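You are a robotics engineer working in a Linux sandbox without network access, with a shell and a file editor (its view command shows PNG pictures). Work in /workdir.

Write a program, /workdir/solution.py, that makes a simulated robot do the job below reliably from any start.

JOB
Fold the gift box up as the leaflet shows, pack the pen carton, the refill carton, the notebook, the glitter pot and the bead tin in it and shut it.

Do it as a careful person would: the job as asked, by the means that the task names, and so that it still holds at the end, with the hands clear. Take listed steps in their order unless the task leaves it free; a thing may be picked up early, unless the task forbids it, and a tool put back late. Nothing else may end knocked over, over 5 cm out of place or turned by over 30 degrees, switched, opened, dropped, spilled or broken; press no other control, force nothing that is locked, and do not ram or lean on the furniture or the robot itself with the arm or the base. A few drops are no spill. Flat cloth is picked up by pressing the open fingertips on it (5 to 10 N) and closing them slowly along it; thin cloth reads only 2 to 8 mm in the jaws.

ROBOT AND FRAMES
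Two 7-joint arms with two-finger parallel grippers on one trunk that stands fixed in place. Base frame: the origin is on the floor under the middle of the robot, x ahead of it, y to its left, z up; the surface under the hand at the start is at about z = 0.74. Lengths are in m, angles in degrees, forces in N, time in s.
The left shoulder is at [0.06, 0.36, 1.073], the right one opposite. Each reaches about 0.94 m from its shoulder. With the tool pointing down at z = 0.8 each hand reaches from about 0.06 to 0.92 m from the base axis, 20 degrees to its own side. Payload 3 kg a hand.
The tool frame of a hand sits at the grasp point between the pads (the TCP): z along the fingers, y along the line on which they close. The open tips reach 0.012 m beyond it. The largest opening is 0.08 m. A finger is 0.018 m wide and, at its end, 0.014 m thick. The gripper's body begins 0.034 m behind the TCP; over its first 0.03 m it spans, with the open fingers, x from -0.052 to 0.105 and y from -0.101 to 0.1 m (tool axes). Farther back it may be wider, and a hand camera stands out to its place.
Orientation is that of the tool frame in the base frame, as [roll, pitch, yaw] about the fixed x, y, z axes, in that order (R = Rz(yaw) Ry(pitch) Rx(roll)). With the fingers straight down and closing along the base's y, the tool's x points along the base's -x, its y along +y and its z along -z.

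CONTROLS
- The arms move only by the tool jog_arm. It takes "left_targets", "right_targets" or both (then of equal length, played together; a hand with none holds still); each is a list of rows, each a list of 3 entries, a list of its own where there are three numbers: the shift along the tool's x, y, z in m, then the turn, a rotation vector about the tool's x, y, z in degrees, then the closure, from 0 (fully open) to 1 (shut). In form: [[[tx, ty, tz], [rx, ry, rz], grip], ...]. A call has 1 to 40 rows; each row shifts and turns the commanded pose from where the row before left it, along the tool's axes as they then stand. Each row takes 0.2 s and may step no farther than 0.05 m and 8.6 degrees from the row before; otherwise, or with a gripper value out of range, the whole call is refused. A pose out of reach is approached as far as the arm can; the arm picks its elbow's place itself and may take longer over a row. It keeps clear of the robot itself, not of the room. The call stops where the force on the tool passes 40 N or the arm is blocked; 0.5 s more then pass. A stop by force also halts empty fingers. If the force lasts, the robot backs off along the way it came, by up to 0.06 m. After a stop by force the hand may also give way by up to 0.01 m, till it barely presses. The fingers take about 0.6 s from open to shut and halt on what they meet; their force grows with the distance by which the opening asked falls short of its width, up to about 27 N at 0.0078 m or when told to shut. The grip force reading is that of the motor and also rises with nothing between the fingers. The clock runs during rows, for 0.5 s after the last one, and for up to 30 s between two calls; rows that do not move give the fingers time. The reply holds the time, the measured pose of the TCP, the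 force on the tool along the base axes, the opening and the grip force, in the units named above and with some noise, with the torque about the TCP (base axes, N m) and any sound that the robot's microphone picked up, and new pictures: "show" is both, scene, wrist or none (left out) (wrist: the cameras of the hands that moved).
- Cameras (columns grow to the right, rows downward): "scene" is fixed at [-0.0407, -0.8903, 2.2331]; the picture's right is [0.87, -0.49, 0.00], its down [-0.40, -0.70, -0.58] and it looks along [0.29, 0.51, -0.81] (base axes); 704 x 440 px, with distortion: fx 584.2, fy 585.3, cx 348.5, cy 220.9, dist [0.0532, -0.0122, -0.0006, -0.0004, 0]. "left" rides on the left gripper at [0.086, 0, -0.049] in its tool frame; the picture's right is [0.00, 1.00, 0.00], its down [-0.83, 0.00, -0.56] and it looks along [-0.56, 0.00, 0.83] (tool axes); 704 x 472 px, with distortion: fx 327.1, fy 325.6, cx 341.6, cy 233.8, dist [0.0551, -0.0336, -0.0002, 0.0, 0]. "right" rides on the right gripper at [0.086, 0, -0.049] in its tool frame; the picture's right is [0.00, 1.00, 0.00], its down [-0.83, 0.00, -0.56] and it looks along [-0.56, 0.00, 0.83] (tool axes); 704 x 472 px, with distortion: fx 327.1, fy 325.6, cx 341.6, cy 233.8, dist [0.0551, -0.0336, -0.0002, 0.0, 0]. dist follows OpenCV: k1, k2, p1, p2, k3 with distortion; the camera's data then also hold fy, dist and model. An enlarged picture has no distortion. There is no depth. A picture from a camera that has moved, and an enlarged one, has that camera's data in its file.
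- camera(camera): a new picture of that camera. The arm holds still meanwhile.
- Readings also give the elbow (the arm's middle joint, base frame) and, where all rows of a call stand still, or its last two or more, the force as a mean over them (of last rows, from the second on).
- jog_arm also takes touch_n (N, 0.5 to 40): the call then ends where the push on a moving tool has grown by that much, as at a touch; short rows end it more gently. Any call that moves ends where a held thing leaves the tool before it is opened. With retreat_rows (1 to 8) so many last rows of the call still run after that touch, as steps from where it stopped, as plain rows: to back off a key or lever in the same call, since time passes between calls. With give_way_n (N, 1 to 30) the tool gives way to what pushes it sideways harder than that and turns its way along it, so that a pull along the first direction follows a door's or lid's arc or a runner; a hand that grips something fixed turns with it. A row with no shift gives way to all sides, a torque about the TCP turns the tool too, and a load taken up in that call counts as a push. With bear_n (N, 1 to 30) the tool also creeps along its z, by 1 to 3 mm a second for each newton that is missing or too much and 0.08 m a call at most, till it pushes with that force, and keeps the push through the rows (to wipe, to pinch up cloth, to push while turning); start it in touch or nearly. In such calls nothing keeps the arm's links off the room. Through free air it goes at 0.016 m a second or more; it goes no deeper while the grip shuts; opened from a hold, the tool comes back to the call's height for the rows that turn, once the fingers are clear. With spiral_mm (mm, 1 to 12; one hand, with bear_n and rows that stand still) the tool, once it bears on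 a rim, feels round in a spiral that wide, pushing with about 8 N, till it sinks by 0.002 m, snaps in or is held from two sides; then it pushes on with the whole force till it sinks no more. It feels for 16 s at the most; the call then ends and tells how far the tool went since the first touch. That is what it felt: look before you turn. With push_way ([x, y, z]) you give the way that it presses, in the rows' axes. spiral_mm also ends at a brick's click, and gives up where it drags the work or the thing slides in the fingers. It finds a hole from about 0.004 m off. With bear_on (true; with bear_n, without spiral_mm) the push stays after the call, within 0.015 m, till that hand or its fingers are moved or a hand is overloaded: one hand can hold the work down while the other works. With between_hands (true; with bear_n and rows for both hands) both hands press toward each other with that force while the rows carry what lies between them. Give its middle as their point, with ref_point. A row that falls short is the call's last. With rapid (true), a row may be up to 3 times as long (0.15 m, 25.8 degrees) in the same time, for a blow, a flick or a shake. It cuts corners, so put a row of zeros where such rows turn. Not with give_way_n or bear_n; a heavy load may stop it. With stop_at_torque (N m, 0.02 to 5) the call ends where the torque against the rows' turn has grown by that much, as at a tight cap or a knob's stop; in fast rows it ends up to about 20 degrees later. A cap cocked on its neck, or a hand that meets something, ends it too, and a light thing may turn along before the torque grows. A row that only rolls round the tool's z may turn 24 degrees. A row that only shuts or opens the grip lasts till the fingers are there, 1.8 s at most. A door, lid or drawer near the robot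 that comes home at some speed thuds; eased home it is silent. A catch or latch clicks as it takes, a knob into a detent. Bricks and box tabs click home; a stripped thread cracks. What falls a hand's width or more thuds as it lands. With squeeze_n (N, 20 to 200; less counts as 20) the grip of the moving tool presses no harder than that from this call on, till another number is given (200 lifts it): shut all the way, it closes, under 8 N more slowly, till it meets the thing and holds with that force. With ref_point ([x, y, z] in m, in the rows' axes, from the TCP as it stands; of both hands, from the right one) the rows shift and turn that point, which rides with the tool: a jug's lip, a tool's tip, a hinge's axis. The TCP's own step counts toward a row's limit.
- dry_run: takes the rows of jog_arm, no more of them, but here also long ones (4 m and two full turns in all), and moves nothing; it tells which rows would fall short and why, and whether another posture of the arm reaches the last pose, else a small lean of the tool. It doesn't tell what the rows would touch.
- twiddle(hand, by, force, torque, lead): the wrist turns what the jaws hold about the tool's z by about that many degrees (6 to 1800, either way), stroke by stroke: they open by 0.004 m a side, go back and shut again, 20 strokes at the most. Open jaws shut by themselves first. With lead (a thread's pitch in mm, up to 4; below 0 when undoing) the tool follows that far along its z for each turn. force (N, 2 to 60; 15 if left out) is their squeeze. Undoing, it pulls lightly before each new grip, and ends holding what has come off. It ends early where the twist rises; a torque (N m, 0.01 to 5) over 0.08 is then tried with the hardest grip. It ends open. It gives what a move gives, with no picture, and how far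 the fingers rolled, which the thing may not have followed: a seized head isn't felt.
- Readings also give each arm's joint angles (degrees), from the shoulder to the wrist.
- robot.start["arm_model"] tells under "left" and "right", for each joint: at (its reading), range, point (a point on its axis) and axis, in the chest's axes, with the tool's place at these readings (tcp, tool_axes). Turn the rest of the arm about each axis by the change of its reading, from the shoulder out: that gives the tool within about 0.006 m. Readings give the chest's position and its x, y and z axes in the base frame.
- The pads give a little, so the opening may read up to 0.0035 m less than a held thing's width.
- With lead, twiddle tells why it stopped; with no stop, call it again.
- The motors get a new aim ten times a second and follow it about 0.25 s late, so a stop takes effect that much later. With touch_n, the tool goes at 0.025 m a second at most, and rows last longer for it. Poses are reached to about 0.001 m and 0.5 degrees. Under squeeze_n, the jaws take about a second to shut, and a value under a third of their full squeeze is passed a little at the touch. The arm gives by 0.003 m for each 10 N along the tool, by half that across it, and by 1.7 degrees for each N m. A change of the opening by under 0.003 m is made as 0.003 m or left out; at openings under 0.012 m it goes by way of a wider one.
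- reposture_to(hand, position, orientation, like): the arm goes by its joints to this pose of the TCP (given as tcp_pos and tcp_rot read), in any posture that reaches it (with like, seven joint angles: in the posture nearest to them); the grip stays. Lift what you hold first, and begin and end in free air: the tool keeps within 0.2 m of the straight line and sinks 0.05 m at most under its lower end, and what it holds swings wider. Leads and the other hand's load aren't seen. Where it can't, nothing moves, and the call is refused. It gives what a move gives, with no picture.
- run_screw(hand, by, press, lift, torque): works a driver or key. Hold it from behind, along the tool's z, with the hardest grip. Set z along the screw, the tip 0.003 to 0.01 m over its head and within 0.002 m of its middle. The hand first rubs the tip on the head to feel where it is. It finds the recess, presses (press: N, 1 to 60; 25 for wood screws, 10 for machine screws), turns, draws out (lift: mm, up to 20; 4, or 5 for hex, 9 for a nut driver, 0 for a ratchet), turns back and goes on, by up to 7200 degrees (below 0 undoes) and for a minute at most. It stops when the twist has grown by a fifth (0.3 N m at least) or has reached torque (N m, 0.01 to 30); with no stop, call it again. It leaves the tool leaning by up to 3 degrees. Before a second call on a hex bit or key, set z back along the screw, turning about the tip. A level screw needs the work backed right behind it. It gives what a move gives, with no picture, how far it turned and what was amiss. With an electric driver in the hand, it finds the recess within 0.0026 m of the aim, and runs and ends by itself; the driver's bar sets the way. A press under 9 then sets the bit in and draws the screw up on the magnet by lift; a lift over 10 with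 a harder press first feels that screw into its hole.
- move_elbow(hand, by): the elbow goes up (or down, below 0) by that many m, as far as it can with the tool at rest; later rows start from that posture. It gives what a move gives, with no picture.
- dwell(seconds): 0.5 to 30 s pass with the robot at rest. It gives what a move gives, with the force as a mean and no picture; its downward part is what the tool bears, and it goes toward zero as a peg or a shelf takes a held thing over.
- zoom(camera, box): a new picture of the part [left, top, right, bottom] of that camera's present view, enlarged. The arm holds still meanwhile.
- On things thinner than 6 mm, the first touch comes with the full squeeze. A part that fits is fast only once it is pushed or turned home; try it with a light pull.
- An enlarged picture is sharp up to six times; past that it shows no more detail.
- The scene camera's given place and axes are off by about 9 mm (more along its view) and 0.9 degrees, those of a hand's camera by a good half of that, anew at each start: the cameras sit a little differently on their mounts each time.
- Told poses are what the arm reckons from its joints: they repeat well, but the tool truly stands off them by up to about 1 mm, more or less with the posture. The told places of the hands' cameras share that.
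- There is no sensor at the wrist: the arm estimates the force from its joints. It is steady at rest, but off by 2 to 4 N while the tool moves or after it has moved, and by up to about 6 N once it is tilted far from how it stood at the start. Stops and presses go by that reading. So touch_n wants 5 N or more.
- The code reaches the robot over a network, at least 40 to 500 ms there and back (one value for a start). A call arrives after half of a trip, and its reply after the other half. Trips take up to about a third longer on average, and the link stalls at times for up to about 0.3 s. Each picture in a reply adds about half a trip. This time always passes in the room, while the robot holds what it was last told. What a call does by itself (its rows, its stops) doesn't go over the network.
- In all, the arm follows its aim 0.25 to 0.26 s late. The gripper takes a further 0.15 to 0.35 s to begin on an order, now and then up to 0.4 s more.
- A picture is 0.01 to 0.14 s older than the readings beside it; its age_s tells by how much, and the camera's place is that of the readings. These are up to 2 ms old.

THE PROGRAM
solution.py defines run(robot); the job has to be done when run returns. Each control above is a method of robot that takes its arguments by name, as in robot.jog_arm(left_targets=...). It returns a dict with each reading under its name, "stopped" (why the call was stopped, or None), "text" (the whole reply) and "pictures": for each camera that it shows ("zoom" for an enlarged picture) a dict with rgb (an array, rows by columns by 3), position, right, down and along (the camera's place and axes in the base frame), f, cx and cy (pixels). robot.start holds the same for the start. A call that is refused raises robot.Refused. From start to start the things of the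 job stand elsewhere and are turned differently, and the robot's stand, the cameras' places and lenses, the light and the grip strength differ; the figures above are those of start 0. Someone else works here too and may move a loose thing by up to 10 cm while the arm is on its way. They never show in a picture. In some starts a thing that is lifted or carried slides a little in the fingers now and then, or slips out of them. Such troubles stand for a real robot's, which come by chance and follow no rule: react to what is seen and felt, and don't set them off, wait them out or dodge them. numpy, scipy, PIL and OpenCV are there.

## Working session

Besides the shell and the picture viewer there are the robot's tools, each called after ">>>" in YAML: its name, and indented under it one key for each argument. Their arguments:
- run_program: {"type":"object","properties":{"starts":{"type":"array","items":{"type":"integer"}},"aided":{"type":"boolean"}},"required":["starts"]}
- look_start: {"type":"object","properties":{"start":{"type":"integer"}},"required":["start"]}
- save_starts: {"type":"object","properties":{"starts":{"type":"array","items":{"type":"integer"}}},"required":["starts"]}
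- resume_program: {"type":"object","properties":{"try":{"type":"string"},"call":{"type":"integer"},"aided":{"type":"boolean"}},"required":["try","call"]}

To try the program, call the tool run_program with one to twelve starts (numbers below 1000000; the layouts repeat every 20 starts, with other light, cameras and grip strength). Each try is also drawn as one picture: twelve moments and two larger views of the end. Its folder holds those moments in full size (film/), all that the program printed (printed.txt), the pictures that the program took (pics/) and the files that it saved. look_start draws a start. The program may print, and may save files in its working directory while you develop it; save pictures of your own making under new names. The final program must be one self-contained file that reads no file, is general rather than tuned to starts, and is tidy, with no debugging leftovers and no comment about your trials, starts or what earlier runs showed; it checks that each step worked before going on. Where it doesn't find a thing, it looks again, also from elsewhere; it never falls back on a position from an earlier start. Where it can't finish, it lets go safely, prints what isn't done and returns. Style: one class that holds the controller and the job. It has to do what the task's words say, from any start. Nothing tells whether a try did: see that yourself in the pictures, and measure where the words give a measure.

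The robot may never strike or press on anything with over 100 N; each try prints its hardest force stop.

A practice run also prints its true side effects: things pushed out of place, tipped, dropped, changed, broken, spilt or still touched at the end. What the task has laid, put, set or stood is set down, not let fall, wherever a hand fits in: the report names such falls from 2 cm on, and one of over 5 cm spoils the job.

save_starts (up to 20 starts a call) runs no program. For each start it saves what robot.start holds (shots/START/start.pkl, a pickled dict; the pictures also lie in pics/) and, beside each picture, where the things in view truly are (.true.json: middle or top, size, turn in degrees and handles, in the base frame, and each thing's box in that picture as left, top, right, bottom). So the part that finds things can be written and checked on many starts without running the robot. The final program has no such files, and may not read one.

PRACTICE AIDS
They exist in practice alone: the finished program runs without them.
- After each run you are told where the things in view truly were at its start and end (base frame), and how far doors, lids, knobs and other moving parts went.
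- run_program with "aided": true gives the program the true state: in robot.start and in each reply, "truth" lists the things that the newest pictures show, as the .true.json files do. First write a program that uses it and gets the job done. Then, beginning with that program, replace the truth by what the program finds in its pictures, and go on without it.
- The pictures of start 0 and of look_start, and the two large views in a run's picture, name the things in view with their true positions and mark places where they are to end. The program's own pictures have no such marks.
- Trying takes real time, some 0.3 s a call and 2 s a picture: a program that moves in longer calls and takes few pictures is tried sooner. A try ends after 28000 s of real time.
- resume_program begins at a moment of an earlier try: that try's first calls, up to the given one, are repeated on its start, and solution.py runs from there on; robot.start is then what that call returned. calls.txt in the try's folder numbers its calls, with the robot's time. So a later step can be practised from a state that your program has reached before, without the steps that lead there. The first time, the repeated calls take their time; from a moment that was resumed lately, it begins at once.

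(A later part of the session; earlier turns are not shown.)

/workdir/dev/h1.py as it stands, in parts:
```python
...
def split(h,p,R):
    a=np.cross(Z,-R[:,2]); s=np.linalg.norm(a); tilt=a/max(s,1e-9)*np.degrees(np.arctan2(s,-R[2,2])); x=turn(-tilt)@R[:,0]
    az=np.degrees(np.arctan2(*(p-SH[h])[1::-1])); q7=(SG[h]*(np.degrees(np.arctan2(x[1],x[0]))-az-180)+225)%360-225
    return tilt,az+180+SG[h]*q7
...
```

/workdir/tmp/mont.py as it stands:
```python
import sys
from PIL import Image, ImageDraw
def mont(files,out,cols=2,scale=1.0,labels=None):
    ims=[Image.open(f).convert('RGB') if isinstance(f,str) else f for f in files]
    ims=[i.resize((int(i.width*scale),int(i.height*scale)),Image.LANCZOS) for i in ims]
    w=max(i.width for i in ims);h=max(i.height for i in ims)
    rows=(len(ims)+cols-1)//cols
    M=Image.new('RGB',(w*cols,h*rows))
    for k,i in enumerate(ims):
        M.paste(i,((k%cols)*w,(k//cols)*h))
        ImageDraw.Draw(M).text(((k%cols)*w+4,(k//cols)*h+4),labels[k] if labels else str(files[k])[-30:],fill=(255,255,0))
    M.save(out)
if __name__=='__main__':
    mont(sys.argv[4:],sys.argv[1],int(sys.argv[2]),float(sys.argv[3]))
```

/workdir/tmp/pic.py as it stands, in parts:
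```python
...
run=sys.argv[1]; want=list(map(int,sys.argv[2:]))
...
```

View /workdir/tmp/m.png

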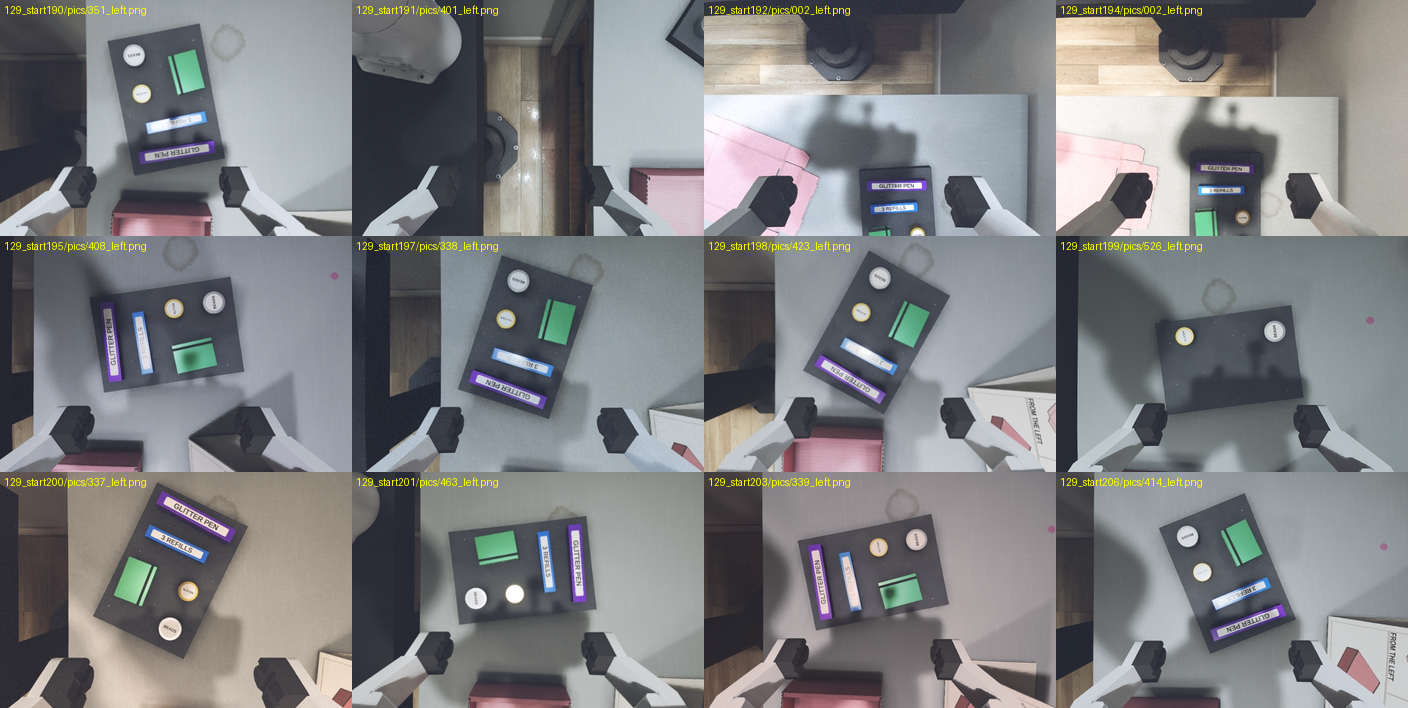

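```bash
cd /workdir && cat tmp/pic.py; cat > tmp/last.py <<'E'
import sys,glob,json,subprocess
fs=[]
for d in sorted(glob.glob(f'runs/{sys.argv[1]}_start*')):
    C=[l.split() for l in open(d+'/calls.txt')]
    r=[i for i,c in enumerate(C) if c[3]=='reposture_to' and i>len(C)-60]
    if not r: continue
    k=sum(c[3]=='camera' for c in C[:r[0]])
    P=[f for f in sorted(glob.glob(d+'/pics/*.png')) if '/000_' not in f]
    fs.append(P[k-1])
subprocess.run(['python3','tmp/mont.py','tmp/m.png','4','0.5']+fs)
E
python3 tmp/last.py 129
```

```text
import sys,glob,subprocess
run=sys.argv[1]; want=list(map(int,sys.argv[2:]))
cams=[int(l.split()[0]) for l in open(f'/workdir/runs/{run}/calls.txt') if l.split()[3] in('camera','zoom')]
pics=sorted(p for p in glob.glob(f'/workdir/runs/{run}/pics/*.png') if '/000_' not in p)
assert len(cams)==len(pics),(len(cams),len(pics))
print(' '.join(pics[cams.index(c)] for c in want))
```

View /workdir/tmp/m.png

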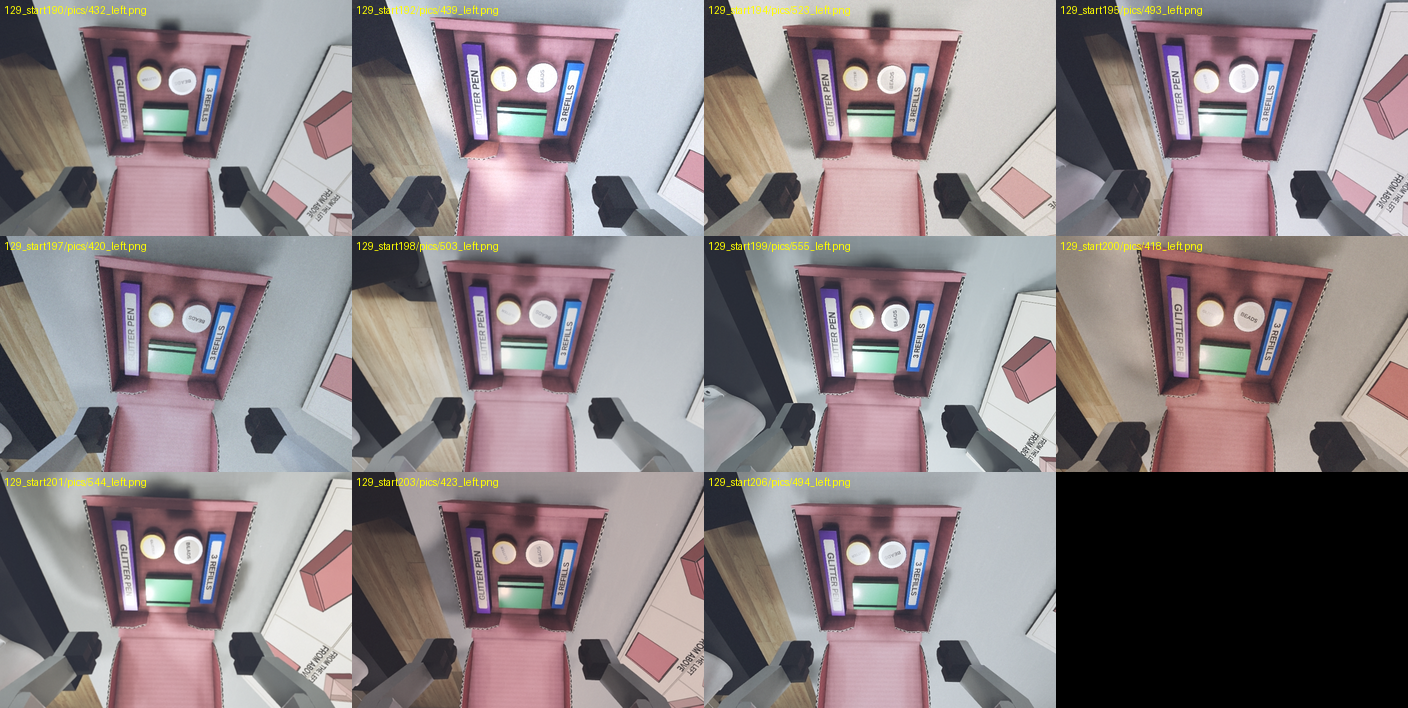

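```bash
cd /workdir && grep -n "def latch" -A26 src/e_job.py; grep -n "def take_stock_of_front" -A12 src/e_job.py;  grep -n "def roll_front" -A28 src/e_job.py; grep -n "click" src/*.py; grep -n "LATCHED\|TRUED" src/a_head.py; grep -n "inner wall\|wall top\|tab" src/a_head.py; grep -rl "click" runs/*/printed.txt | tail -5
```

```text
320:    def latch(self, pad):
321-        """Swing the inner wall against the ears with one pad, and press its tabs into the floor with the palm.
322-
323-        A pinch would lock the two walls together and keep the tabs from riding up over the floor.
324-        """
325-        inner = partial(self.at, pad, opening=60, y=-30)
326-        self.move('right', [self.shifted('right', 2.5 * UP)], 20)
327-        self.move('left', [inner((out, z), push) for out, z, *push in (
328-            (-27, 24, 4, -3), (-22, 23, 6, 0), (-18, 25, 8, 1), (-14, 26, 9, 1), (-10, 26, 10, 1))], 30)
329-        for push in (12, 17, 8):
330-            way = [inner((-7.5, z), (push, -down)) for z, down in ((26, 0), (9, 8), (6, 15), (6, 26), (6, 26))]
331-            self.move('left', way, 20)
332-            if 'click' in self.now['text']:
333-                break
334-        self.move('left', [inner((-12, 10)), inner((-20, 14)), inner((-20, 70))], 60)
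335-
336-    def fold_front(self):
337-        pad = Pad('left', (0, 96.5), (0, 1), (-1, 0))
338-        if self.angle['front wall'] < 70:
339-            self.hold('right', (0, -78))
340-            if self.angle['front wall'] < 35:
341-                self.raise_front(pad)
342-            if self.angle['wall top'] + self.angle['inner wall'] < 85:
343-                self.roll_front(pad)
344-            else:
345-                self.drag_front(pad)
346-            self.latch(pad)
269:    def take_stock_of_front(self):
270-        self.take_stock(CURLS, **{'front wall': (0, 62)})
271-        self.gauge_front(CURLS)
272-
273-    def raise_front(self, pad):
274-        """Crease the front wall, so that it stays half way up."""
275-        for _ in range(7):
276-            if self.angle['front wall'] < 8:
277-                self.pry('front wall', pad, 100.9, 57)
278-        inner, start = self.on_inner, self.angle['front wall']
279-        if start < 8:
280-            raise Failed('the front wall does not come off the table')
281-        back = partial(self.at, pad, opening=14, y=-21)
292:    def roll_front(self, pad):
293-        """Roll the inner wall over the ears with the end of one finger on its edge. The other finger stays outside."""
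294-        start, bent = self.angle['front wall'], self.angle['wall top'] + self.angle['inner wall']
295-
296-        def on_edge(wall, curl, lean=28, push=0, gap=0):
297-            lean = np.clip(90 - start - bent / 2, 0, lean)
298-            spot = self.on_inner(wall, max(curl - bent, min(curl, 20) - 3), off=-HALF * (curl > 45))
299-            way = along(90 - 1.2 * lean)
300-            return self.at(pad, spot + gap * way, -push * way, 60, y=-37.5, lean=lean)
301-
302-        self.travel('left', on_edge(start, 3, gap=8), 110, 150)
303-        self.move('left', [on_edge(start, 3), on_edge(start + 2, 8, push=9)], 20)
304-        self.move('left', [on_edge(*row) for row in (
305-            (start + 4, 13, 28, 9), (60, 20, 27, 8), (65, 30, 23, 7), (70, 40, 19, 6), (75, 50, 14, 5), (80, 60, 9, 5),
306-            (84, 70, 4, 5), (86, 80, 0, 5))], 40)
307-        inner = partial(self.at, pad, opening=60, y=-30)
308-        spots = [spot for spot in ((-38, 55), (-37, 49), (-36, 44), (-35, 40)) if spot[1] < self.place_of('left')[2]]
309-        self.move('left', [inner(spot, (0, -6)) for spot in spots] + [inner((-33.5, 32), (3, -5))], 25, touch_n=15)
310-
311-    def drag_front(self, pad):
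312-        """Draw the wall up by a finger near its top, where the inner wall is bent too far to be taken by its edge."""
313-        end = partial(self.at, pad, opening=60, y=-37)
314-        start = self.angle['front wall']
315-        self.travel('left', end(self.on_inner(start, 0, 6) + (0, 12)), 110, 150)
316-        spots = [self.on_inner(wall, 2, 6) for wall in np.arange(start, 88, 6)]
317-        spots += [self.on_inner(88, 6, 16), (-24, 47), (-29, 41), (-32, 34), (-33, 27)]
318-        self.move('left', [end(spots[0] + (0, 3))] + [end(spot, (-3, -7)) for spot in spots], 30)
319-
320-    def latch(self, pad):
src/e_job.py:332:            if 'click' in self.now['text']:
65:LATCHED = {'front wall': 89.5, 'wall top': 86, 'inner wall': 93}
66:TRUED = {f'{side} {part}': 89.5 for side in SIDE.values() for part in ('side', 'front ear')}
68:    (1.4, 1.4), (12, 3), (25, 10), (28, 24), (50, 5), (53, 20), (53, 40), (50, 62))] + [LATCHED]
3:Lengths are in mm, heights count from the table top and angles are in degrees. The box frame lies under the middle
46:# points that have to be off the board and points that have to be on the table.
65:LATCHED = {'front wall': 89.5, 'wall top': 86, 'inner wall': 93}
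67:CURLS = [{'wall top': top, 'inner wall': inner} for top, inner in (
168:        'wall top': ('front wall', strip(144.7, 151.2, 88.5, 88.5)),
169:        'inner wall': ('wall top', strip(151.2, 197.4, 88.5, 86)),
190:    edge = panels['inner wall'].points
191:    edge[(edge[:, 1] > 197) & (abs(abs(edge[:, 0]) - 50) < 17), 1] += 2.7  # the two tabs
runs/064_start8/printed.txt
runs/090_start48/printed.txt
runs/102_start115/printed.txt
```

>>> run_program:
  starts: [211,231,213,202,207,209,204,205,208,196,212,223]

```text
start 211: the program ran to its end; ended at 1015 s after 593 calls; force stops 0; side effects: none; picture: runs/131_start211/film.png
truly, at the start (base frame, m): gift box middle [0.559, -0.073, 0.741], turned -169.0 degrees; pen carton middle [0.821, 0.299, 0.768], turned -127.0 degrees; gift box inside top [0.559, -0.075, 0.743], turned -169.0 degrees; refill carton middle [0.78, 0.34, 0.766], turned -124.0 degrees; notebook middle [0.725, 0.424, 0.766], turned -121.0 degrees; glitter pot middle [0.693, 0.333, 0.767], turned -125.0 degrees; bead tin middle [0.631, 0.376, 0.767], turned -125.0 degrees; gift box right side middle [0.445, -0.095, 0.741], turned to 0.0 degrees (shut 90.0, open 0.0); gift box right front ear middle [0.423, 0.025, 0.741], turned to -0.0 degrees (shut 90.0, open 0.0); gift box front wall middle [0.536, 0.045, 0.741], turned to -0.0 degrees (shut 90.0, open 0.0); gift box right back ear middle [0.468, -0.213, 0.741], turned to 0.0 degrees (shut 90.0, open 0.0); gift box wall top middle [0.531, 0.072, 0.741], turned to -0.0 degrees (shut 90.0, open 0.0); gift box back wall middle [0.582, -0.192, 0.741], turned to -0.0 degrees (shut 90.0, open 0.0); gift box inner wall middle [0.526, 0.099, 0.741], turned to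 0.0 degrees (shut 90.0, open 0.0); gift box left side middle [0.673, -0.052, 0.741], turned to 0.0 degrees (shut 90.0, open 0.0); gift box left front ear middle [0.65, 0.069, 0.741], turned to -0.0 degrees (shut 90.0, open 0.0)
truly, at the end (base frame, m): gift box middle [0.582, -0.006, 0.741], turned -180.0 degrees; gift box wall top middle [0.582, 0.087, 0.79], turned to 81.2 degrees (shut 90.0, open 0.0); gift box front wall middle [0.582, 0.091, 0.766], turned to 89.5 degrees (shut 90.0, open 0.0); gift box inner wall middle [0.582, 0.083, 0.767], turned to 97.8 degrees (shut 90.0, open 0.0); gift box lid flap middle [0.582, 0.079, 0.771], turned to 87.2 degrees (shut 90.0, open 0.0); gift box lid middle [0.582, -0.013, 0.79], turned to 92.4 degrees (shut 90.0, open 0.0); gift box right lid wing middle [0.495, -0.01, 0.771], turned to 91.2 degrees (shut 90.0, open 0.0); gift box left lid wing middle [0.668, -0.01, 0.771], turned to 91.5 degrees (shut 90.0, open 0.0); gift box right side middle [0.49, -0.006, 0.766], turned to 89.2 degrees (shut 90.0, open 0.0); gift box left side middle [0.674, -0.006, 0.766], turned to 89.2 degrees (shut 90.0, open 0.0); order board middle [0.735, 0.359, 0.749], turned -125.0 degrees; gift box back wall middle [0.582, -0.104, 0.766], turned to 87.4 degrees (shut 90.0, open 0.0); gift box leaflet middle [0.877, -0.053, 0.873], turned -96.0 degrees
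truly, parts that move: gift box right side turns from 90 (shut) to 0 (open) degrees: 0 at the start, 0 to 145.8 on the way, 89.2 at the end; gift box right front ear turns from 90 (shut) to 0 (open) degrees: -0 at the start, -26.9 to 152.6 on the way, 89.6 at the end; gift box front wall turns from 90 (shut) to 0 (open) degrees: -0 at the start, -0 to 90 on the way, 89.5 at the end; gift box right back ear turns from 90 (shut) to 0 (open) degrees: 0 at the start, -26.8 to 151.1 on the way, 89.4 at the end; gift box wall top turns from 90 (shut) to 0 (open) degrees: -0 at the start, -0 to 82 on the way, 81.2 at the end; gift box back wall turns from 90 (shut) to 0 (open) degrees: -0 at the start, -0.2 to 90.5 on the way, 87.4 at the end; gift box inner wall turns from 90 (shut) to 0 (open) degrees: 0 at the start, 0 to 111.2 on the way, 97.8 at the end; gift box left side turns from 90 (shut) to 0 (open) degrees: 0 at the start, 0 to 146.6 on the way, 89.2 at the end
Could not pack the refill carton: stopped in row 12 (left hand): the held thing left the tool; the commanded pose is now the measured one.
The box is folded, packed and shut.

start 231: the program ran to its end; ended at 798 s after 453 calls; force stops 0; side effects: none; picture: runs/131_start231/film.png
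truly, at the start (base frame, m): gift box middle [0.559, -0.073, 0.741], turned -169.0 degrees; pen carton middle [0.821, 0.299, 0.768], turned -127.0 degrees; gift box inside top [0.559, -0.075, 0.743], turned -169.0 degrees; refill carton middle [0.78, 0.34, 0.766], turned -124.0 degrees; notebook middle [0.725, 0.424, 0.766], turned -121.0 degrees; glitter pot middle [0.693, 0.333, 0.767], turned -125.0 degrees; bead tin middle [0.631, 0.376, 0.767], turned -125.0 degrees; gift box right side middle [0.445, -0.095, 0.741], turned to 0.0 degrees (shut 90.0, open 0.0); gift box right front ear middle [0.423, 0.025, 0.741], turned to -0.0 degrees (shut 90.0, open 0.0); gift box front wall middle [0.536, 0.045, 0.741], turned to -0.0 degrees (shut 90.0, open 0.0); gift box wall top middle [0.531, 0.072, 0.741], turned to -0.0 degrees (shut 90.0, open 0.0); gift box right back ear middle [0.468, -0.213, 0.741], turned to 0.0 degrees (shut 90.0, open 0.0); gift box inner wall middle [0.526, 0.099, 0.741], turned to 0.0 degrees (shut 90.0, open 0.0); gift box back wall middle [0.582, -0.192, 0.741], turned to -0.0 degrees (shut 90.0, open 0.0); gift box left side middle [0.673, -0.052, 0.741], turned to 0.0 degrees (shut 90.0, open 0.0); gift box left front ear middle [0.65, 0.069, 0.741], turned to -0.0 degrees (shut 90.0, open 0.0)
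truly, at the end (base frame, m): gift box middle [0.588, -0.014, 0.741], turned 179.0 degrees; gift box wall top middle [0.59, 0.08, 0.79], turned to 85.1 degrees (shut 90.0, open 0.0); gift box front wall middle [0.591, 0.083, 0.766], turned to 89.4 degrees (shut 90.0, open 0.0); gift box inner wall middle [0.59, 0.076, 0.766], turned to 94.0 degrees (shut 90.0, open 0.0); gift box lid flap middle [0.59, 0.072, 0.77], turned to 87.1 degrees (shut 90.0, open 0.0); gift box lid middle [0.588, -0.021, 0.79], turned to 92.5 degrees (shut 90.0, open 0.0); gift box right lid wing middle [0.502, -0.015, 0.771], turned to 91.6 degrees (shut 90.0, open 0.0); gift box left lid wing middle [0.674, -0.02, 0.771], turned to 91.6 degrees (shut 90.0, open 0.0); gift box right side middle [0.496, -0.011, 0.766], turned to 89.4 degrees (shut 90.0, open 0.0); gift box left side middle [0.68, -0.016, 0.766], turned to 89.2 degrees (shut 90.0, open 0.0); order board middle [0.735, 0.359, 0.749], turned -125.0 degrees; gift box back wall middle [0.586, -0.111, 0.766], turned to 87.4 degrees (shut 90.0, open 0.0); gift box right back ear middle [0.521, -0.105, 0.766], turned to 89.4 degrees (shut 90.0, open 0.0); gift box leaflet middle [0.876, -0.053, 0.873], turned -96.0 degrees
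truly, parts that move: gift box right side turns from 90 (shut) to 0 (open) degrees: 0 at the start, 0 to 144.7 on the way, 89.4 at the end; gift box right front ear turns from 90 (shut) to 0 (open) degrees: -0 at the start, -23.6 to 154.2 on the way, 89.6 at the end; gift box front wall turns from 90 (shut) to 0 (open) degrees: -0 at the start, -0 to 89.5 on the way, 89.4 at the end; gift box wall top turns from 90 (shut) to 0 (open) degrees: -0 at the start, -0 to 85.4 on the way, 85.1 at the end; gift box right back ear turns from 90 (shut) to 0 (open) degrees: 0 at the start, -23.6 to 153.4 on the way, 89.4 at the end; gift box inner wall turns from 90 (shut) to 0 (open) degrees: 0 at the start, 0 to 104.5 on the way, 94 at the end; gift box back wall turns from 90 (shut) to 0 (open) degrees: -0 at the start, -0.2 to 90.5 on the way, 87.4 at the end; gift box left side turns from 90 (shut) to 0 (open) degrees: 0 at the start, 0 to 146.8 on the way, 89.2 at the end
The box is folded, packed and shut.

start 213: the program ran to its end; ended at 831 s after 486 calls; force stops 1, the hardest at 40 N; side effects: none; picture: runs/131_start213/film.png
truly, at the start (base frame, m): gift box middle [0.584, -0.045, 0.741], turned 148.0 degrees; pen carton middle [0.555, 0.315, 0.768], turned 116.0 degrees; gift box inside top [0.583, -0.046, 0.743], turned 148.0 degrees; refill carton middle [0.61, 0.333, 0.766], turned 119.0 degrees; notebook middle [0.71, 0.343, 0.766], turned 122.0 degrees; glitter pot middle [0.644, 0.414, 0.767], turned 118.0 degrees; bead tin middle [0.71, 0.449, 0.767], turned 118.0 degrees; gift box right back ear middle [0.422, -0.087, 0.741], turned to 0.0 degrees (shut 90.0, open 0.0); gift box right side middle [0.485, 0.016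, 0.741], turned to 0.0 degrees (shut 90.0, open 0.0); gift box back wall middle [0.521, -0.148, 0.741], turned to -0.0 degrees (shut 90.0, open 0.0); gift box right lid wing middle [0.368, -0.194, 0.741], turned to 0.0 degrees (shut 90.0, open 0.0); gift box right front ear middle [0.549, 0.12, 0.741], turned to -0.0 degrees (shut 90.0, open 0.0); gift box lid middle [0.46, -0.246, 0.741], turned to -0.0 degrees (shut 90.0, open 0.0); gift box front wall middle [0.647, 0.058, 0.741], turned to -0.0 degrees (shut 90.0, open 0.0); gift box left back ear middle [0.619, -0.208, 0.741], turned to 0.0 degrees (shut 90.0, open 0.0); gift box left side middle [0.682, -0.106, 0.741], turned to -0.0 degrees (shut 90.0, open 0.0)
truly, at the end (base frame, m): gift box middle [0.592, -0.016, 0.741], turned -179.0 degrees; gift box wall top middle [0.591, 0.078, 0.79], turned to 80.4 degrees (shut 90.0, open 0.0); gift box front wall middle [0.591, 0.081, 0.766], turned to 89.5 degrees (shut 90.0, open 0.0); gift box inner wall middle [0.591, 0.074, 0.767], turned to 98.7 degrees (shut 90.0, open 0.0); gift box lid flap middle [0.591, 0.069, 0.771], turned to 87.2 degrees (shut 90.0, open 0.0); gift box lid middle [0.592, -0.023, 0.79], turned to 92.4 degrees (shut 90.0, open 0.0); order board middle [0.648, 0.364, 0.749], turned 118.0 degrees; gift box left lid wing middle [0.679, -0.019, 0.771], turned to 91.6 degrees (shut 90.0, open 0.0); gift box right side middle [0.5, -0.017, 0.766], turned to 89.2 degrees (shut 90.0, open 0.0); gift box left side middle [0.684, -0.015, 0.766], turned to 89.2 degrees (shut 90.0, open 0.0); gift box back wall middle [0.594, -0.114, 0.766], turned to 87.4 degrees (shut 90.0, open 0.0); gift box leaflet middle [0.964, -0.013, 0.873], turned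 -89.0 degrees
truly, parts that move: gift box right back ear turns from 90 (shut) to 0 (open) degrees: 0 at the start, -23.5 to 152.9 on the way, 89.4 at the end; gift box right side turns from 90 (shut) to 0 (open) degrees: 0 at the start, 0 to 144.6 on the way, 89.2 at the end; gift box back wall turns from 90 (shut) to 0 (open) degrees: -0 at the start, -0.3 to 90.5 on the way, 87.4 at the end; gift box right lid wing turns from 90 (shut) to 0 (open) degrees: 0 at the start, 0 to 156 on the way, 92 at the end; gift box right front ear turns from 90 (shut) to 0 (open) degrees: -0 at the start, -23.6 to 153.7 on the way, 89.6 at the end; gift box lid turns from 90 (shut) to 0 (open) degrees: -0 at the start, -0.1 to 92.4 on the way, 92.4 at the end; gift box front wall turns from 90 (shut) to 0 (open) degrees: -0 at the start, -0 to 90.6 on the way, 89.5 at the end; gift box left back ear turns from 90 (shut) to 0 (open) degrees: 0 at the start, -27.4 to 156 on the way, 89.4 at the end
Could not fold the front wall: stopped in row 5 (right hand): the force on the tool passed its limit at 40 N (the readings are from after the stop); the commanded pose is now the measured one.
The box is folded, packed and shut.

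start 202: the program ran to its end; ended at 836 s after 423 calls; force stops 0; side effects: none; picture: runs/131_start202/film.png
truly, at the start (base frame, m): gift box middle [0.554, -0.027, 0.741], turned 166.0 degrees; pen carton middle [0.619, 0.377, 0.768], turned -62.0 degrees; gift box inside top [0.554, -0.029, 0.743], turned 166.0 degrees; refill carton middle [0.565, 0.357, 0.766], turned -59.0 degrees; notebook middle [0.465, 0.343, 0.766], turned -56.0 degrees; glitter pot middle [0.533, 0.276, 0.767], turned -60.0 degrees; bead tin middle [0.469, 0.238, 0.767], turned -60.0 degrees; gift box left side middle [0.667, -0.056, 0.741], turned to 0.0 degrees (shut 90.0, open 0.0); gift box left front ear middle [0.697, 0.063, 0.741], turned to -0.0 degrees (shut 90.0, open 0.0); gift box front wall middle [0.584, 0.09, 0.741], turned to -0.0 degrees (shut 90.0, open 0.0); gift box leaflet middle [0.881, -0.066, 0.873], turned -76.0 degrees; gift box wall top middle [0.591, 0.116, 0.741], turned to -0.0 degrees (shut 90.0, open 0.0); gift box inner wall middle [0.597, 0.143, 0.741], turned to 0.0 degrees (shut 90.0, open 0.0); gift box left back ear middle [0.637, -0.172, 0.741], turned to 0.0 degrees (shut 90.0, open 0.0); gift box back wall middle [0.525, -0.144, 0.741], turned to -0.0 degrees (shut 90.0, open 0.0); gift box right side middle [0.442, 0.001, 0.741], turned to 0.0 degrees (shut 90.0, open 0.0)
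truly, at the end (base frame, m): gift box middle [0.509, -0.041, 0.741], turned 177.0 degrees; gift box wall top middle [0.514, 0.052, 0.79], turned to 87.7 degrees (shut 90.0, open 0.0); gift box front wall middle [0.514, 0.056, 0.766], turned to 89.4 degrees (shut 90.0, open 0.0); gift box lid flap middle [0.513, 0.044, 0.77], turned to 87.0 degrees (shut 90.0, open 0.0); order board middle [0.528, 0.324, 0.749], turned -60.0 degrees; gift box lid middle [0.509, -0.048, 0.79], turned to 92.6 degrees (shut 90.0, open 0.0); gift box right lid wing middle [0.422, -0.041, 0.771], turned to 90.4 degrees (shut 90.0, open 0.0); gift box left lid wing middle [0.596, -0.049, 0.771], turned to 89.5 degrees (shut 90.0, open 0.0); gift box right side middle [0.417, -0.037, 0.766], turned to 89.6 degrees (shut 90.0, open 0.0); gift box left side middle [0.601, -0.046, 0.766], turned to 89.2 degrees (shut 90.0, open 0.0); gift box back wall middle [0.504, -0.139, 0.766], turned to 87.4 degrees (shut 90.0, open 0.0); gift box leaflet middle [0.881, -0.066, 0.873], turned -76.0 degrees
truly, parts that move: gift box left side turns from 90 (shut) to 0 (open) degrees: 0 at the start, 0 to 146 on the way, 89.2 at the end; gift box left front ear turns from 90 (shut) to 0 (open) degrees: -0 at the start, -27.1 to 153 on the way, 89.6 at the end; gift box front wall turns from 90 (shut) to 0 (open) degrees: -0 at the start, -0 to 89.8 on the way, 89.4 at the end; gift box wall top turns from 90 (shut) to 0 (open) degrees: -0 at the start, -0 to 89.3 on the way, 87.7 at the end; gift box inner wall turns from 90 (shut) to 0 (open) degrees: 0 at the start, 0 to 108.8 on the way, 91.4 at the end; gift box left back ear turns from 90 (shut) to 0 (open) degrees: 0 at the start, -27.1 to 155.5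 on the way, 89.4 at the end; gift box back wall turns from 90 (shut) to 0 (open) degrees: -0 at the start, -0.2 to 90.5 on the way, 87.4 at the end; gift box right side turns from 90 (shut) to 0 (open) degrees: 0 at the start, 0 to 144.8 on the way, 89.6 at the end
The box is folded, packed and shut.

start 207: the program ran to its end; ended at 774 s after 422 calls; force stops 0; side effects: none; picture: runs/131_start207/film.png
truly, at the start (base frame, m): gift box middle [0.591, -0.209, 0.741], turned 172.0 degrees; pen carton middle [0.46, 0.188, 0.768], turned 138.0 degrees; gift box inside top [0.591, -0.21, 0.743], turned 172.0 degrees; refill carton middle [0.504, 0.225, 0.766], turned 141.0 degrees; notebook middle [0.592, 0.272, 0.766], turned 144.0 degrees; glitter pot middle [0.505, 0.313, 0.767], turned 140.0 degrees; bead tin middle [0.553, 0.37, 0.767], turned 140.0 degrees; gift box left side middle [0.705, -0.225, 0.741], turned to 0.0 degrees (shut 90.0, open 0.0); gift box front wall middle [0.608, -0.089, 0.741], turned to -0.0 degrees (shut 90.0, open 0.0); order board middle [0.527, 0.268, 0.749], turned 140.0 degrees; gift box leaflet middle [0.841, -0.127, 0.873], turned -96.0 degrees; gift box wall top middle [0.611, -0.062, 0.741], turned to -0.0 degrees (shut 90.0, open 0.0); gift box left front ear middle [0.722, -0.104, 0.741], turned to -0.0 degrees (shut 90.0, open 0.0); gift box right side middle [0.476, -0.193, 0.741], turned to 0.0 degrees (shut 90.0, open 0.0); gift box back wall middle [0.574, -0.328, 0.741], turned to -0.0 degrees (shut 90.0, open 0.0); gift box inner wall middle [0.615, -0.035, 0.741], turned to 0.0 degrees (shut 90.0, open 0.0)
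truly, at the end (base frame, m): gift box middle [0.508, -0.116, 0.741], turned 174.0 degrees; gift box wall top middle [0.517, -0.023, 0.79], turned to 88.3 degrees (shut 90.0, open 0.0); gift box front wall middle [0.517, -0.02, 0.766], turned to 89.4 degrees (shut 90.0, open 0.0); gift box inner wall middle [0.516, -0.027, 0.766], turned to 90.8 degrees (shut 90.0, open 0.0); gift box lid flap middle [0.516, -0.031, 0.77], turned to 86.9 degrees (shut 90.0, open 0.0); gift box lid middle [0.507, -0.123, 0.789], turned to 92.6 degrees (shut 90.0, open 0.0); order board middle [0.527, 0.268, 0.749], turned 140.0 degrees; gift box right lid wing middle [0.42, -0.112, 0.771], turned to 88.4 degrees (shut 90.0, open 0.0); gift box left lid wing middle [0.594, -0.129, 0.771], turned to 89.0 degrees (shut 90.0, open 0.0); gift box right side middle [0.416, -0.107, 0.766], turned to 89.2 degrees (shut 90.0, open 0.0); gift box left side middle [0.599, -0.125, 0.766], turned to 89.6 degrees (shut 90.0, open 0.0); gift box back wall middle [0.498, -0.213, 0.766], turned to 87.3 degrees (shut 90.0, open 0.0); gift box leaflet middle [0.841, -0.127, 0.873], turned -96.0 degrees
truly, parts that move: gift box left side turns from 90 (shut) to 0 (open) degrees: 0 at the start, 0 to 145.5 on the way, 89.6 at the end; gift box front wall turns from 90 (shut) to 0 (open) degrees: -0 at the start, -0 to 89.8 on the way, 89.4 at the end; gift box wall top turns from 90 (shut) to 0 (open) degrees: -0 at the start, -0 to 89.9 on the way, 88.3 at the end; gift box left front ear turns from 90 (shut) to 0 (open) degrees: -0 at the start, -25.7 to 152.2 on the way, 89.6 at the end; gift box right side turns from 90 (shut) to 0 (open) degrees: 0 at the start, 0 to 143.9 on the way, 89.2 at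 the end; gift box back wall turns from 90 (shut) to 0 (open) degrees: -0 at the start, -0.2 to 90.5 on the way, 87.3 at the end; gift box inner wall turns from 90 (shut) to 0 (open) degrees: 0 at the start, 0 to 108.9 on the way, 90.8 at the end; gift box right front ear turns from 90 (shut) to 0 (open) degrees: -0 at the start, -21.5 to 153.4 on the way, 89.6 at the end
The box is folded, packed and shut.

start 209: the program ran to its end; ended at 954 s after 527 calls; force stops 1, the hardest at 40 N; side effects: none; picture: runs/131_start209/film.png
truly, at the start (base frame, m): gift box middle [0.523, -0.038, 0.741], turned -159.0 degrees; pen carton middle [0.573, 0.33, 0.768], turned -94.0 degrees; gift box inside top [0.524, -0.039, 0.743], turned -159.0 degrees; refill carton middle [0.517, 0.342, 0.766], turned -91.0 degrees; notebook middle [0.425, 0.383, 0.766], turned -88.0 degrees; glitter pot middle [0.447, 0.29, 0.767], turned -92.0 degrees; bead tin middle [0.372, 0.292, 0.767], turned -92.0 degrees; order board middle [0.468, 0.334, 0.749], turned -92.0 degrees; gift box front wall middle [0.479, 0.075, 0.741], turned to -0.0 degrees (shut 90.0, open 0.0); gift box wall top middle [0.469, 0.1, 0.741], turned to -0.0 degrees (shut 90.0, open 0.0); gift box right side middle [0.416, -0.08, 0.741], turned to 0.0 degrees (shut 90.0, open 0.0); gift box right front ear middle [0.371, 0.034, 0.741], turned to -0.0 degrees (shut 90.0, open 0.0); gift box inner wall middle [0.46, 0.125, 0.741], turned to 0.0 degrees (shut 90.0, open 0.0); gift box left side middle [0.631, 0.004, 0.741], turned to 0.0 degrees (shut 90.0, open 0.0); gift box left front ear middle [0.586, 0.118, 0.741], turned to -0.0 degrees (shut 90.0, open 0.0); gift box back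 wall middle [0.567, -0.15, 0.741], turned to -0.0 degrees (shut 90.0, open 0.0)
truly, at the end (base frame, m): gift box middle [0.509, -0.023, 0.741], turned 177.0 degrees; gift box wall top middle [0.514, 0.071, 0.79], turned to 79.5 degrees (shut 90.0, open 0.0); gift box front wall middle [0.514, 0.074, 0.766], turned to 89.5 degrees (shut 90.0, open 0.0); gift box inner wall middle [0.513, 0.067, 0.767], turned to 99.5 degrees (shut 90.0, open 0.0); gift box lid flap middle [0.513, 0.062, 0.771], turned to 87.2 degrees (shut 90.0, open 0.0); order board middle [0.468, 0.334, 0.749], turned -92.0 degrees; gift box lid middle [0.508, -0.03, 0.79], turned to 92.3 degrees (shut 90.0, open 0.0); gift box left lid wing middle [0.596, -0.031, 0.771], turned to 89.3 degrees (shut 90.0, open 0.0); gift box right lid wing middle [0.422, -0.022, 0.771], turned to 90.4 degrees (shut 90.0, open 0.0); gift box left side middle [0.6, -0.028, 0.766], turned to 89.2 degrees (shut 90.0, open 0.0); gift box right side middle [0.417, -0.018, 0.766], turned to 89.2 degrees (shut 90.0, open 0.0); gift box back wall middle [0.504, -0.12, 0.766], turned to 87.4 degrees (shut 90.0, open 0.0); gift box leaflet middle [0.832, 0.019, 0.873], turned -73.0 degrees
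truly, parts that move: gift box front wall turns from 90 (shut) to 0 (open) degrees: -0 at the start, -0 to 89.8 on the way, 89.5 at the end; gift box wall top turns from 90 (shut) to 0 (open) degrees: -0 at the start, -0 to 81.1 on the way, 79.5 at the end; gift box right side turns from 90 (shut) to 0 (open) degrees: 0 at the start, 0 to 146.1 on the way, 89.2 at the end; gift box right front ear turns from 90 (shut) to 0 (open) degrees: -0 at the start, -27.7 to 150.9 on the way, 89.6 at the end; gift box inner wall turns from 90 (shut) to 0 (open) degrees: 0 at the start, 0 to 110.9 on the way, 99.5 at the end; gift box left side turns from 90 (shut) to 0 (open) degrees: 0 at the start, 0 to 147.3 on the way, 89.2 at the end; gift box left front ear turns from 90 (shut) to 0 (open) degrees: -0 at the start, -29.7 to 154.6 on the way, 89.6 at the end; gift box back wall turns from 90 (shut) to 0 (open) degrees: -0 at the start, -0.2 to 90.5 on the way, 87.4 at the end
Could not fold the near wing: stopped in row 4 (right hand): the force on the tool passed its limit at 40 N (the readings are from after the stop); the commanded pose is now the measured one.
Could not pack the notebook: stopped in row 4 (left hand): the held thing left the tool; the commanded pose is now the measured one.
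The box is folded, packed and shut.

start 204: the program ran to its end; ended at 888 s after 513 calls; force stops 1, the hardest at 40 N; side effects: none; picture: runs/131_start204/film.png
truly, at the start (base frame, m): gift box middle [0.477, -0.219, 0.741], turned -160.0 degrees; pen carton middle [0.563, 0.202, 0.768], turned -63.0 degrees; gift box inside top [0.477, -0.22, 0.743], turned -160.0 degrees; refill carton middle [0.509, 0.184, 0.766], turned -61.0 degrees; notebook middle [0.409, 0.172, 0.766], turned -57.0 degrees; glitter pot middle [0.476, 0.103, 0.767], turned -61.0 degrees; bead tin middle [0.41, 0.066, 0.767], turned -61.0 degrees; gift box left side middle [0.585, -0.179, 0.741], turned to 0.0 degrees (shut 90.0, open 0.0); gift box left back ear middle [0.627, -0.292, 0.741], turned to 0.0 degrees (shut 90.0, open 0.0); gift box leaflet middle [0.813, -0.055, 0.873], turned -103.0 degrees; gift box left front ear middle [0.543, -0.064, 0.741], turned to -0.0 degrees (shut 90.0, open 0.0); gift box back wall middle [0.519, -0.332, 0.741], turned to -0.0 degrees (shut 90.0, open 0.0); gift box front wall middle [0.435, -0.106, 0.741], turned to -0.0 degrees (shut 90.0, open 0.0); gift box wall top middle [0.425, -0.08, 0.741], turned to -0.0 degrees (shut 90.0, open 0.0); gift box inner wall middle [0.416, -0.055, 0.741], turned to 0.0 degrees (shut 90.0, open 0.0); gift box left lid wing middle [0.659, -0.407, 0.741], turned to 0.0 degrees (shut 90.0, open 0.0)
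truly, at the end (base frame, m): gift box middle [0.468, -0.12, 0.741], turned -179.0 degrees; gift box wall top middle [0.466, -0.026, 0.79], turned to 81.3 degrees (shut 90.0, open 0.0); gift box front wall middle [0.466, -0.023, 0.766], turned to 89.5 degrees (shut 90.0, open 0.0); gift box inner wall middle [0.466, -0.03, 0.767], turned to 97.8 degrees (shut 90.0, open 0.0); gift box lid flap middle [0.466, -0.035, 0.771], turned to 87.2 degrees (shut 90.0, open 0.0); order board middle [0.473, 0.156, 0.749], turned -61.0 degrees; gift box lid middle [0.468, -0.127, 0.79], turned to 92.4 degrees (shut 90.0, open 0.0); gift box left lid wing middle [0.555, -0.122, 0.771], turned to 89.7 degrees (shut 90.0, open 0.0); gift box right lid wing middle [0.381, -0.125, 0.771], turned to 89.6 degrees (shut 90.0, open 0.0); gift box left side middle [0.56, -0.118, 0.766], turned to 89.2 degrees (shut 90.0, open 0.0); gift box right side middle [0.376, -0.122, 0.766], turned to 89.2 degrees (shut 90.0, open 0.0); gift box back wall middle [0.47, -0.217, 0.766], turned to 87.3 degrees (shut 90.0, open 0.0); gift box right back ear middle [0.405, -0.214, 0.766], turned to 89.5 degrees (shut 90.0, open 0.0); gift box leaflet middle [0.813, -0.055, 0.873], turned -103.0 degrees
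truly, parts that move: gift box left side turns from 90 (shut) to 0 (open) degrees: 0 at the start, 0 to 145.8 on the way, 89.2 at the end; gift box left back ear turns from 90 (shut) to 0 (open) degrees: 0 at the start, -26.8 to 154.2 on the way, 89.3 at the end; gift box left front ear turns from 90 (shut) to 0 (open) degrees: -0 at the start, -26.8 to 154.2 on the way, 89.6 at the end; gift box back wall turns from 90 (shut) to 0 (open) degrees: -0 at the start, -0.2 to 90.5 on the way, 87.3 at the end; gift box front wall turns from 90 (shut) to 0 (open) degrees: -0 at the start, -0 to 90.6 on the way, 89.5 at the end; gift box wall top turns from 90 (shut) to 0 (open) degrees: -0 at the start, -0 to 83 on the way, 81.3 at the end; gift box inner wall turns from 90 (shut) to 0 (open) degrees: 0 at the start, 0 to 126.7 on the way, 97.8 at the end; gift box left lid wing turns from 90 (shut) to 0 (open) degrees: 0 at the start, 0 to 154.6 on the way, 89.7 at the end
Could not fold the front wall: stopped in row 6 (right hand): the force on the tool passed its limit at 40 N (the readings are from after the stop); the commanded pose is now the measured one.
The box is folded, packed and shut.

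start 205: the program ran to its end; ended at 875 s after 431 calls; force stops 1, the hardest at 40 N; side effects: none; picture: runs/131_start205/film.png
truly, at the start (base frame, m): gift box middle [0.57, -0.15, 0.741], turned 166.0 degrees; pen carton middle [0.478, 0.253, 0.768], turned 127.0 degrees; gift box inside top [0.569, -0.152, 0.743], turned 166.0 degrees; refill carton middle [0.528, 0.281, 0.766], turned 130.0 degrees; notebook middle [0.624, 0.311, 0.766], turned 134.0 degrees; glitter pot middle [0.546, 0.367, 0.767], turned 130.0 degrees; bead tin middle [0.604, 0.415, 0.767], turned 130.0 degrees; order board middle [0.559, 0.32, 0.749], turned 130.0 degrees; gift box right side middle [0.457, -0.122, 0.741], turned to 0.0 degrees (shut 90.0, open 0.0); gift box right front ear middle [0.487, -0.003, 0.741], turned to -0.0 degrees (shut 90.0, open 0.0); gift box front wall middle [0.599, -0.033, 0.741], turned to -0.0 degrees (shut 90.0, open 0.0); gift box wall top middle [0.605, -0.006, 0.741], turned to -0.0 degrees (shut 90.0, open 0.0); gift box inner wall middle [0.612, 0.02, 0.741], turned to 0.0 degrees (shut 90.0, open 0.0); gift box right back ear middle [0.429, -0.239, 0.741], turned to 0.0 degrees (shut 90.0, open 0.0); gift box back wall middle [0.541, -0.267, 0.741], turned to -0.0 degrees (shut 90.0, open 0.0); gift box left side middle [0.682, -0.178, 0.741], turned to 0.0 degrees (shut 90.0, open 0.0)
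truly, at the end (base frame, m): gift box middle [0.513, -0.091, 0.741], turned 174.0 degrees; gift box wall top middle [0.523, 0.002, 0.79], turned to 86.9 degrees (shut 90.0, open 0.0); gift box front wall middle [0.523, 0.006, 0.766], turned to 89.4 degrees (shut 90.0, open 0.0); gift box inner wall middle [0.523, -0.001, 0.766], turned to 92.2 degrees (shut 90.0, open 0.0); gift box lid flap middle [0.522, -0.006, 0.77], turned to 87.2 degrees (shut 90.0, open 0.0); gift box lid middle [0.512, -0.098, 0.79], turned to 92.4 degrees (shut 90.0, open 0.0); gift box left lid wing middle [0.599, -0.104, 0.771], turned to 91.3 degrees (shut 90.0, open 0.0); gift box right lid wing middle [0.426, -0.085, 0.771], turned to 89.0 degrees (shut 90.0, open 0.0); gift box left side middle [0.604, -0.1, 0.766], turned to 89.2 degrees (shut 90.0, open 0.0); gift box right side middle [0.422, -0.081, 0.766], turned to 89.2 degrees (shut 90.0, open 0.0); order board middle [0.559, 0.32, 0.749], turned 130.0 degrees; gift box back wall middle [0.502, -0.188, 0.766], turned to 87.5 degrees (shut 90.0, open 0.0); gift box leaflet middle [0.844, -0.092, 0.873], turned -81.0 degrees
truly, parts that move: gift box right side turns from 90 (shut) to 0 (open) degrees: 0 at the start, 0 to 144.9 on the way, 89.2 at the end; gift box right front ear turns from 90 (shut) to 0 (open) degrees: -0 at the start, -24.3 to 154.4 on the way, 89.6 at the end; gift box front wall turns from 90 (shut) to 0 (open) degrees: -0 at the start, -0 to 89.7 on the way, 89.4 at the end; gift box wall top turns from 90 (shut) to 0 (open) degrees: -0 at the start, -0 to 88.3 on the way, 86.9 at the end; gift box inner wall turns from 90 (shut) to 0 (open) degrees: 0 at the start, 0 to 108.6 on the way, 92.2 at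 the end; gift box right back ear turns from 90 (shut) to 0 (open) degrees: 0 at the start, -24.3 to 155 on the way, 89.4 at the end; gift box back wall turns from 90 (shut) to 0 (open) degrees: -0 at the start, -0.2 to 90.5 on the way, 87.5 at the end; gift box left side turns from 90 (shut) to 0 (open) degrees: 0 at the start, 0 to 146.6 on the way, 89.2 at the end
Could not fold the near side: stopped in row 10 (right hand): the force on the tool passed its limit at 40 N (the readings are from after the stop); the commanded pose is now the measured one.
The box is folded, packed and shut.

start 208: the program ran to its end; ended at 807 s after 441 calls; force stops 0; side effects: none; picture: runs/131_start208/film.png
truly, at the start (base frame, m): gift box middle [0.529, -0.111, 0.741], turned 164.0 degrees; pen carton middle [0.477, 0.421, 0.768], turned -24.0 degrees; gift box inside top [0.529, -0.113, 0.743], turned 164.0 degrees; refill carton middle [0.446, 0.372, 0.766], turned -22.0 degrees; notebook middle [0.376, 0.3, 0.766], turned -18.0 degrees; glitter pot middle [0.472, 0.288, 0.767], turned -22.0 degrees; bead tin middle [0.443, 0.219, 0.767], turned -22.0 degrees; gift box leaflet middle [0.829, -0.057, 0.873], turned -102.0 degrees; gift box left front ear middle [0.675, -0.026, 0.741], turned to -0.0 degrees (shut 90.0, open 0.0); order board middle [0.437, 0.324, 0.749], turned -22.0 degrees; gift box left side middle [0.64, -0.144, 0.741], turned to 0.0 degrees (shut 90.0, open 0.0); gift box front wall middle [0.563, 0.005, 0.741], turned to -0.0 degrees (shut 90.0, open 0.0); gift box wall top middle [0.571, 0.031, 0.741], turned to -0.0 degrees (shut 90.0, open 0.0); gift box inner wall middle [0.579, 0.057, 0.741], turned to 0.0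 degrees (shut 90.0, open 0.0); gift box left back ear middle [0.606, -0.259, 0.741], turned to 0.0 degrees (shut 90.0, open 0.0); gift box right front ear middle [0.453, 0.039, 0.741], turned to -0.0 degrees (shut 90.0, open 0.0)
truly, at the end (base frame, m): gift box middle [0.486, -0.075, 0.741], turned 179.0 degrees; gift box wall top middle [0.488, 0.018, 0.79], turned to 79.9 degrees (shut 90.0, open 0.0); gift box front wall middle [0.488, 0.021, 0.766], turned to 89.5 degrees (shut 90.0, open 0.0); gift box inner wall middle [0.488, 0.014, 0.767], turned to 99.2 degrees (shut 90.0, open 0.0); gift box lid flap middle [0.488, 0.01, 0.771], turned to 87.2 degrees (shut 90.0, open 0.0); gift box lid middle [0.486, -0.083, 0.79], turned to 92.4 degrees (shut 90.0, open 0.0); gift box right lid wing middle [0.399, -0.077, 0.771], turned to 88.9 degrees (shut 90.0, open 0.0); gift box left lid wing middle [0.573, -0.081, 0.771], turned to 90.1 degrees (shut 90.0, open 0.0); gift box right side middle [0.395, -0.074, 0.766], turned to 89.6 degrees (shut 90.0, open 0.0); gift box left side middle [0.578, -0.077, 0.766], turned to 89.2 degrees (shut 90.0, open 0.0); order board middle [0.437, 0.324, 0.749], turned -22.0 degrees; gift box back wall middle [0.484, -0.173, 0.766], turned to 87.3 degrees (shut 90.0, open 0.0); gift box leaflet middle [0.829, -0.057, 0.873], turned -102.0 degrees
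truly, parts that move: gift box left front ear turns from 90 (shut) to 0 (open) degrees: -0 at the start, -27.9 to 152.7 on the way, 89.6 at the end; gift box left side turns from 90 (shut) to 0 (open) degrees: 0 at the start, 0 to 146.6 on the way, 89.2 at the end; gift box front wall turns from 90 (shut) to 0 (open) degrees: -0 at the start, -0 to 89.9 on the way, 89.5 at the end; gift box wall top turns from 90 (shut) to 0 (open) degrees: -0 at the start, -0 to 81.1 on the way, 79.9 at the end; gift box inner wall turns from 90 (shut) to 0 (open) degrees: 0 at the start, 0 to 110.8 on the way, 99.2 at the end; gift box left back ear turns from 90 (shut) to 0 (open) degrees: 0 at the start, -27.9 to 154 on the way, 89.3 at the end; gift box right front ear turns from 90 (shut) to 0 (open) degrees: -0 at the start, -23.3 to 153.7 on the way, 89.6 at the end; gift box back wall turns from 90 (shut) to 0 (open) degrees: -0 at the start, -0.2 to 90.5 on the way, 87.3 at the end
The box is folded, packed and shut.

start 196: the program ran to its end; ended at 764 s after 439 calls; force stops 0; side effects: none; picture: runs/131_start196/film.png
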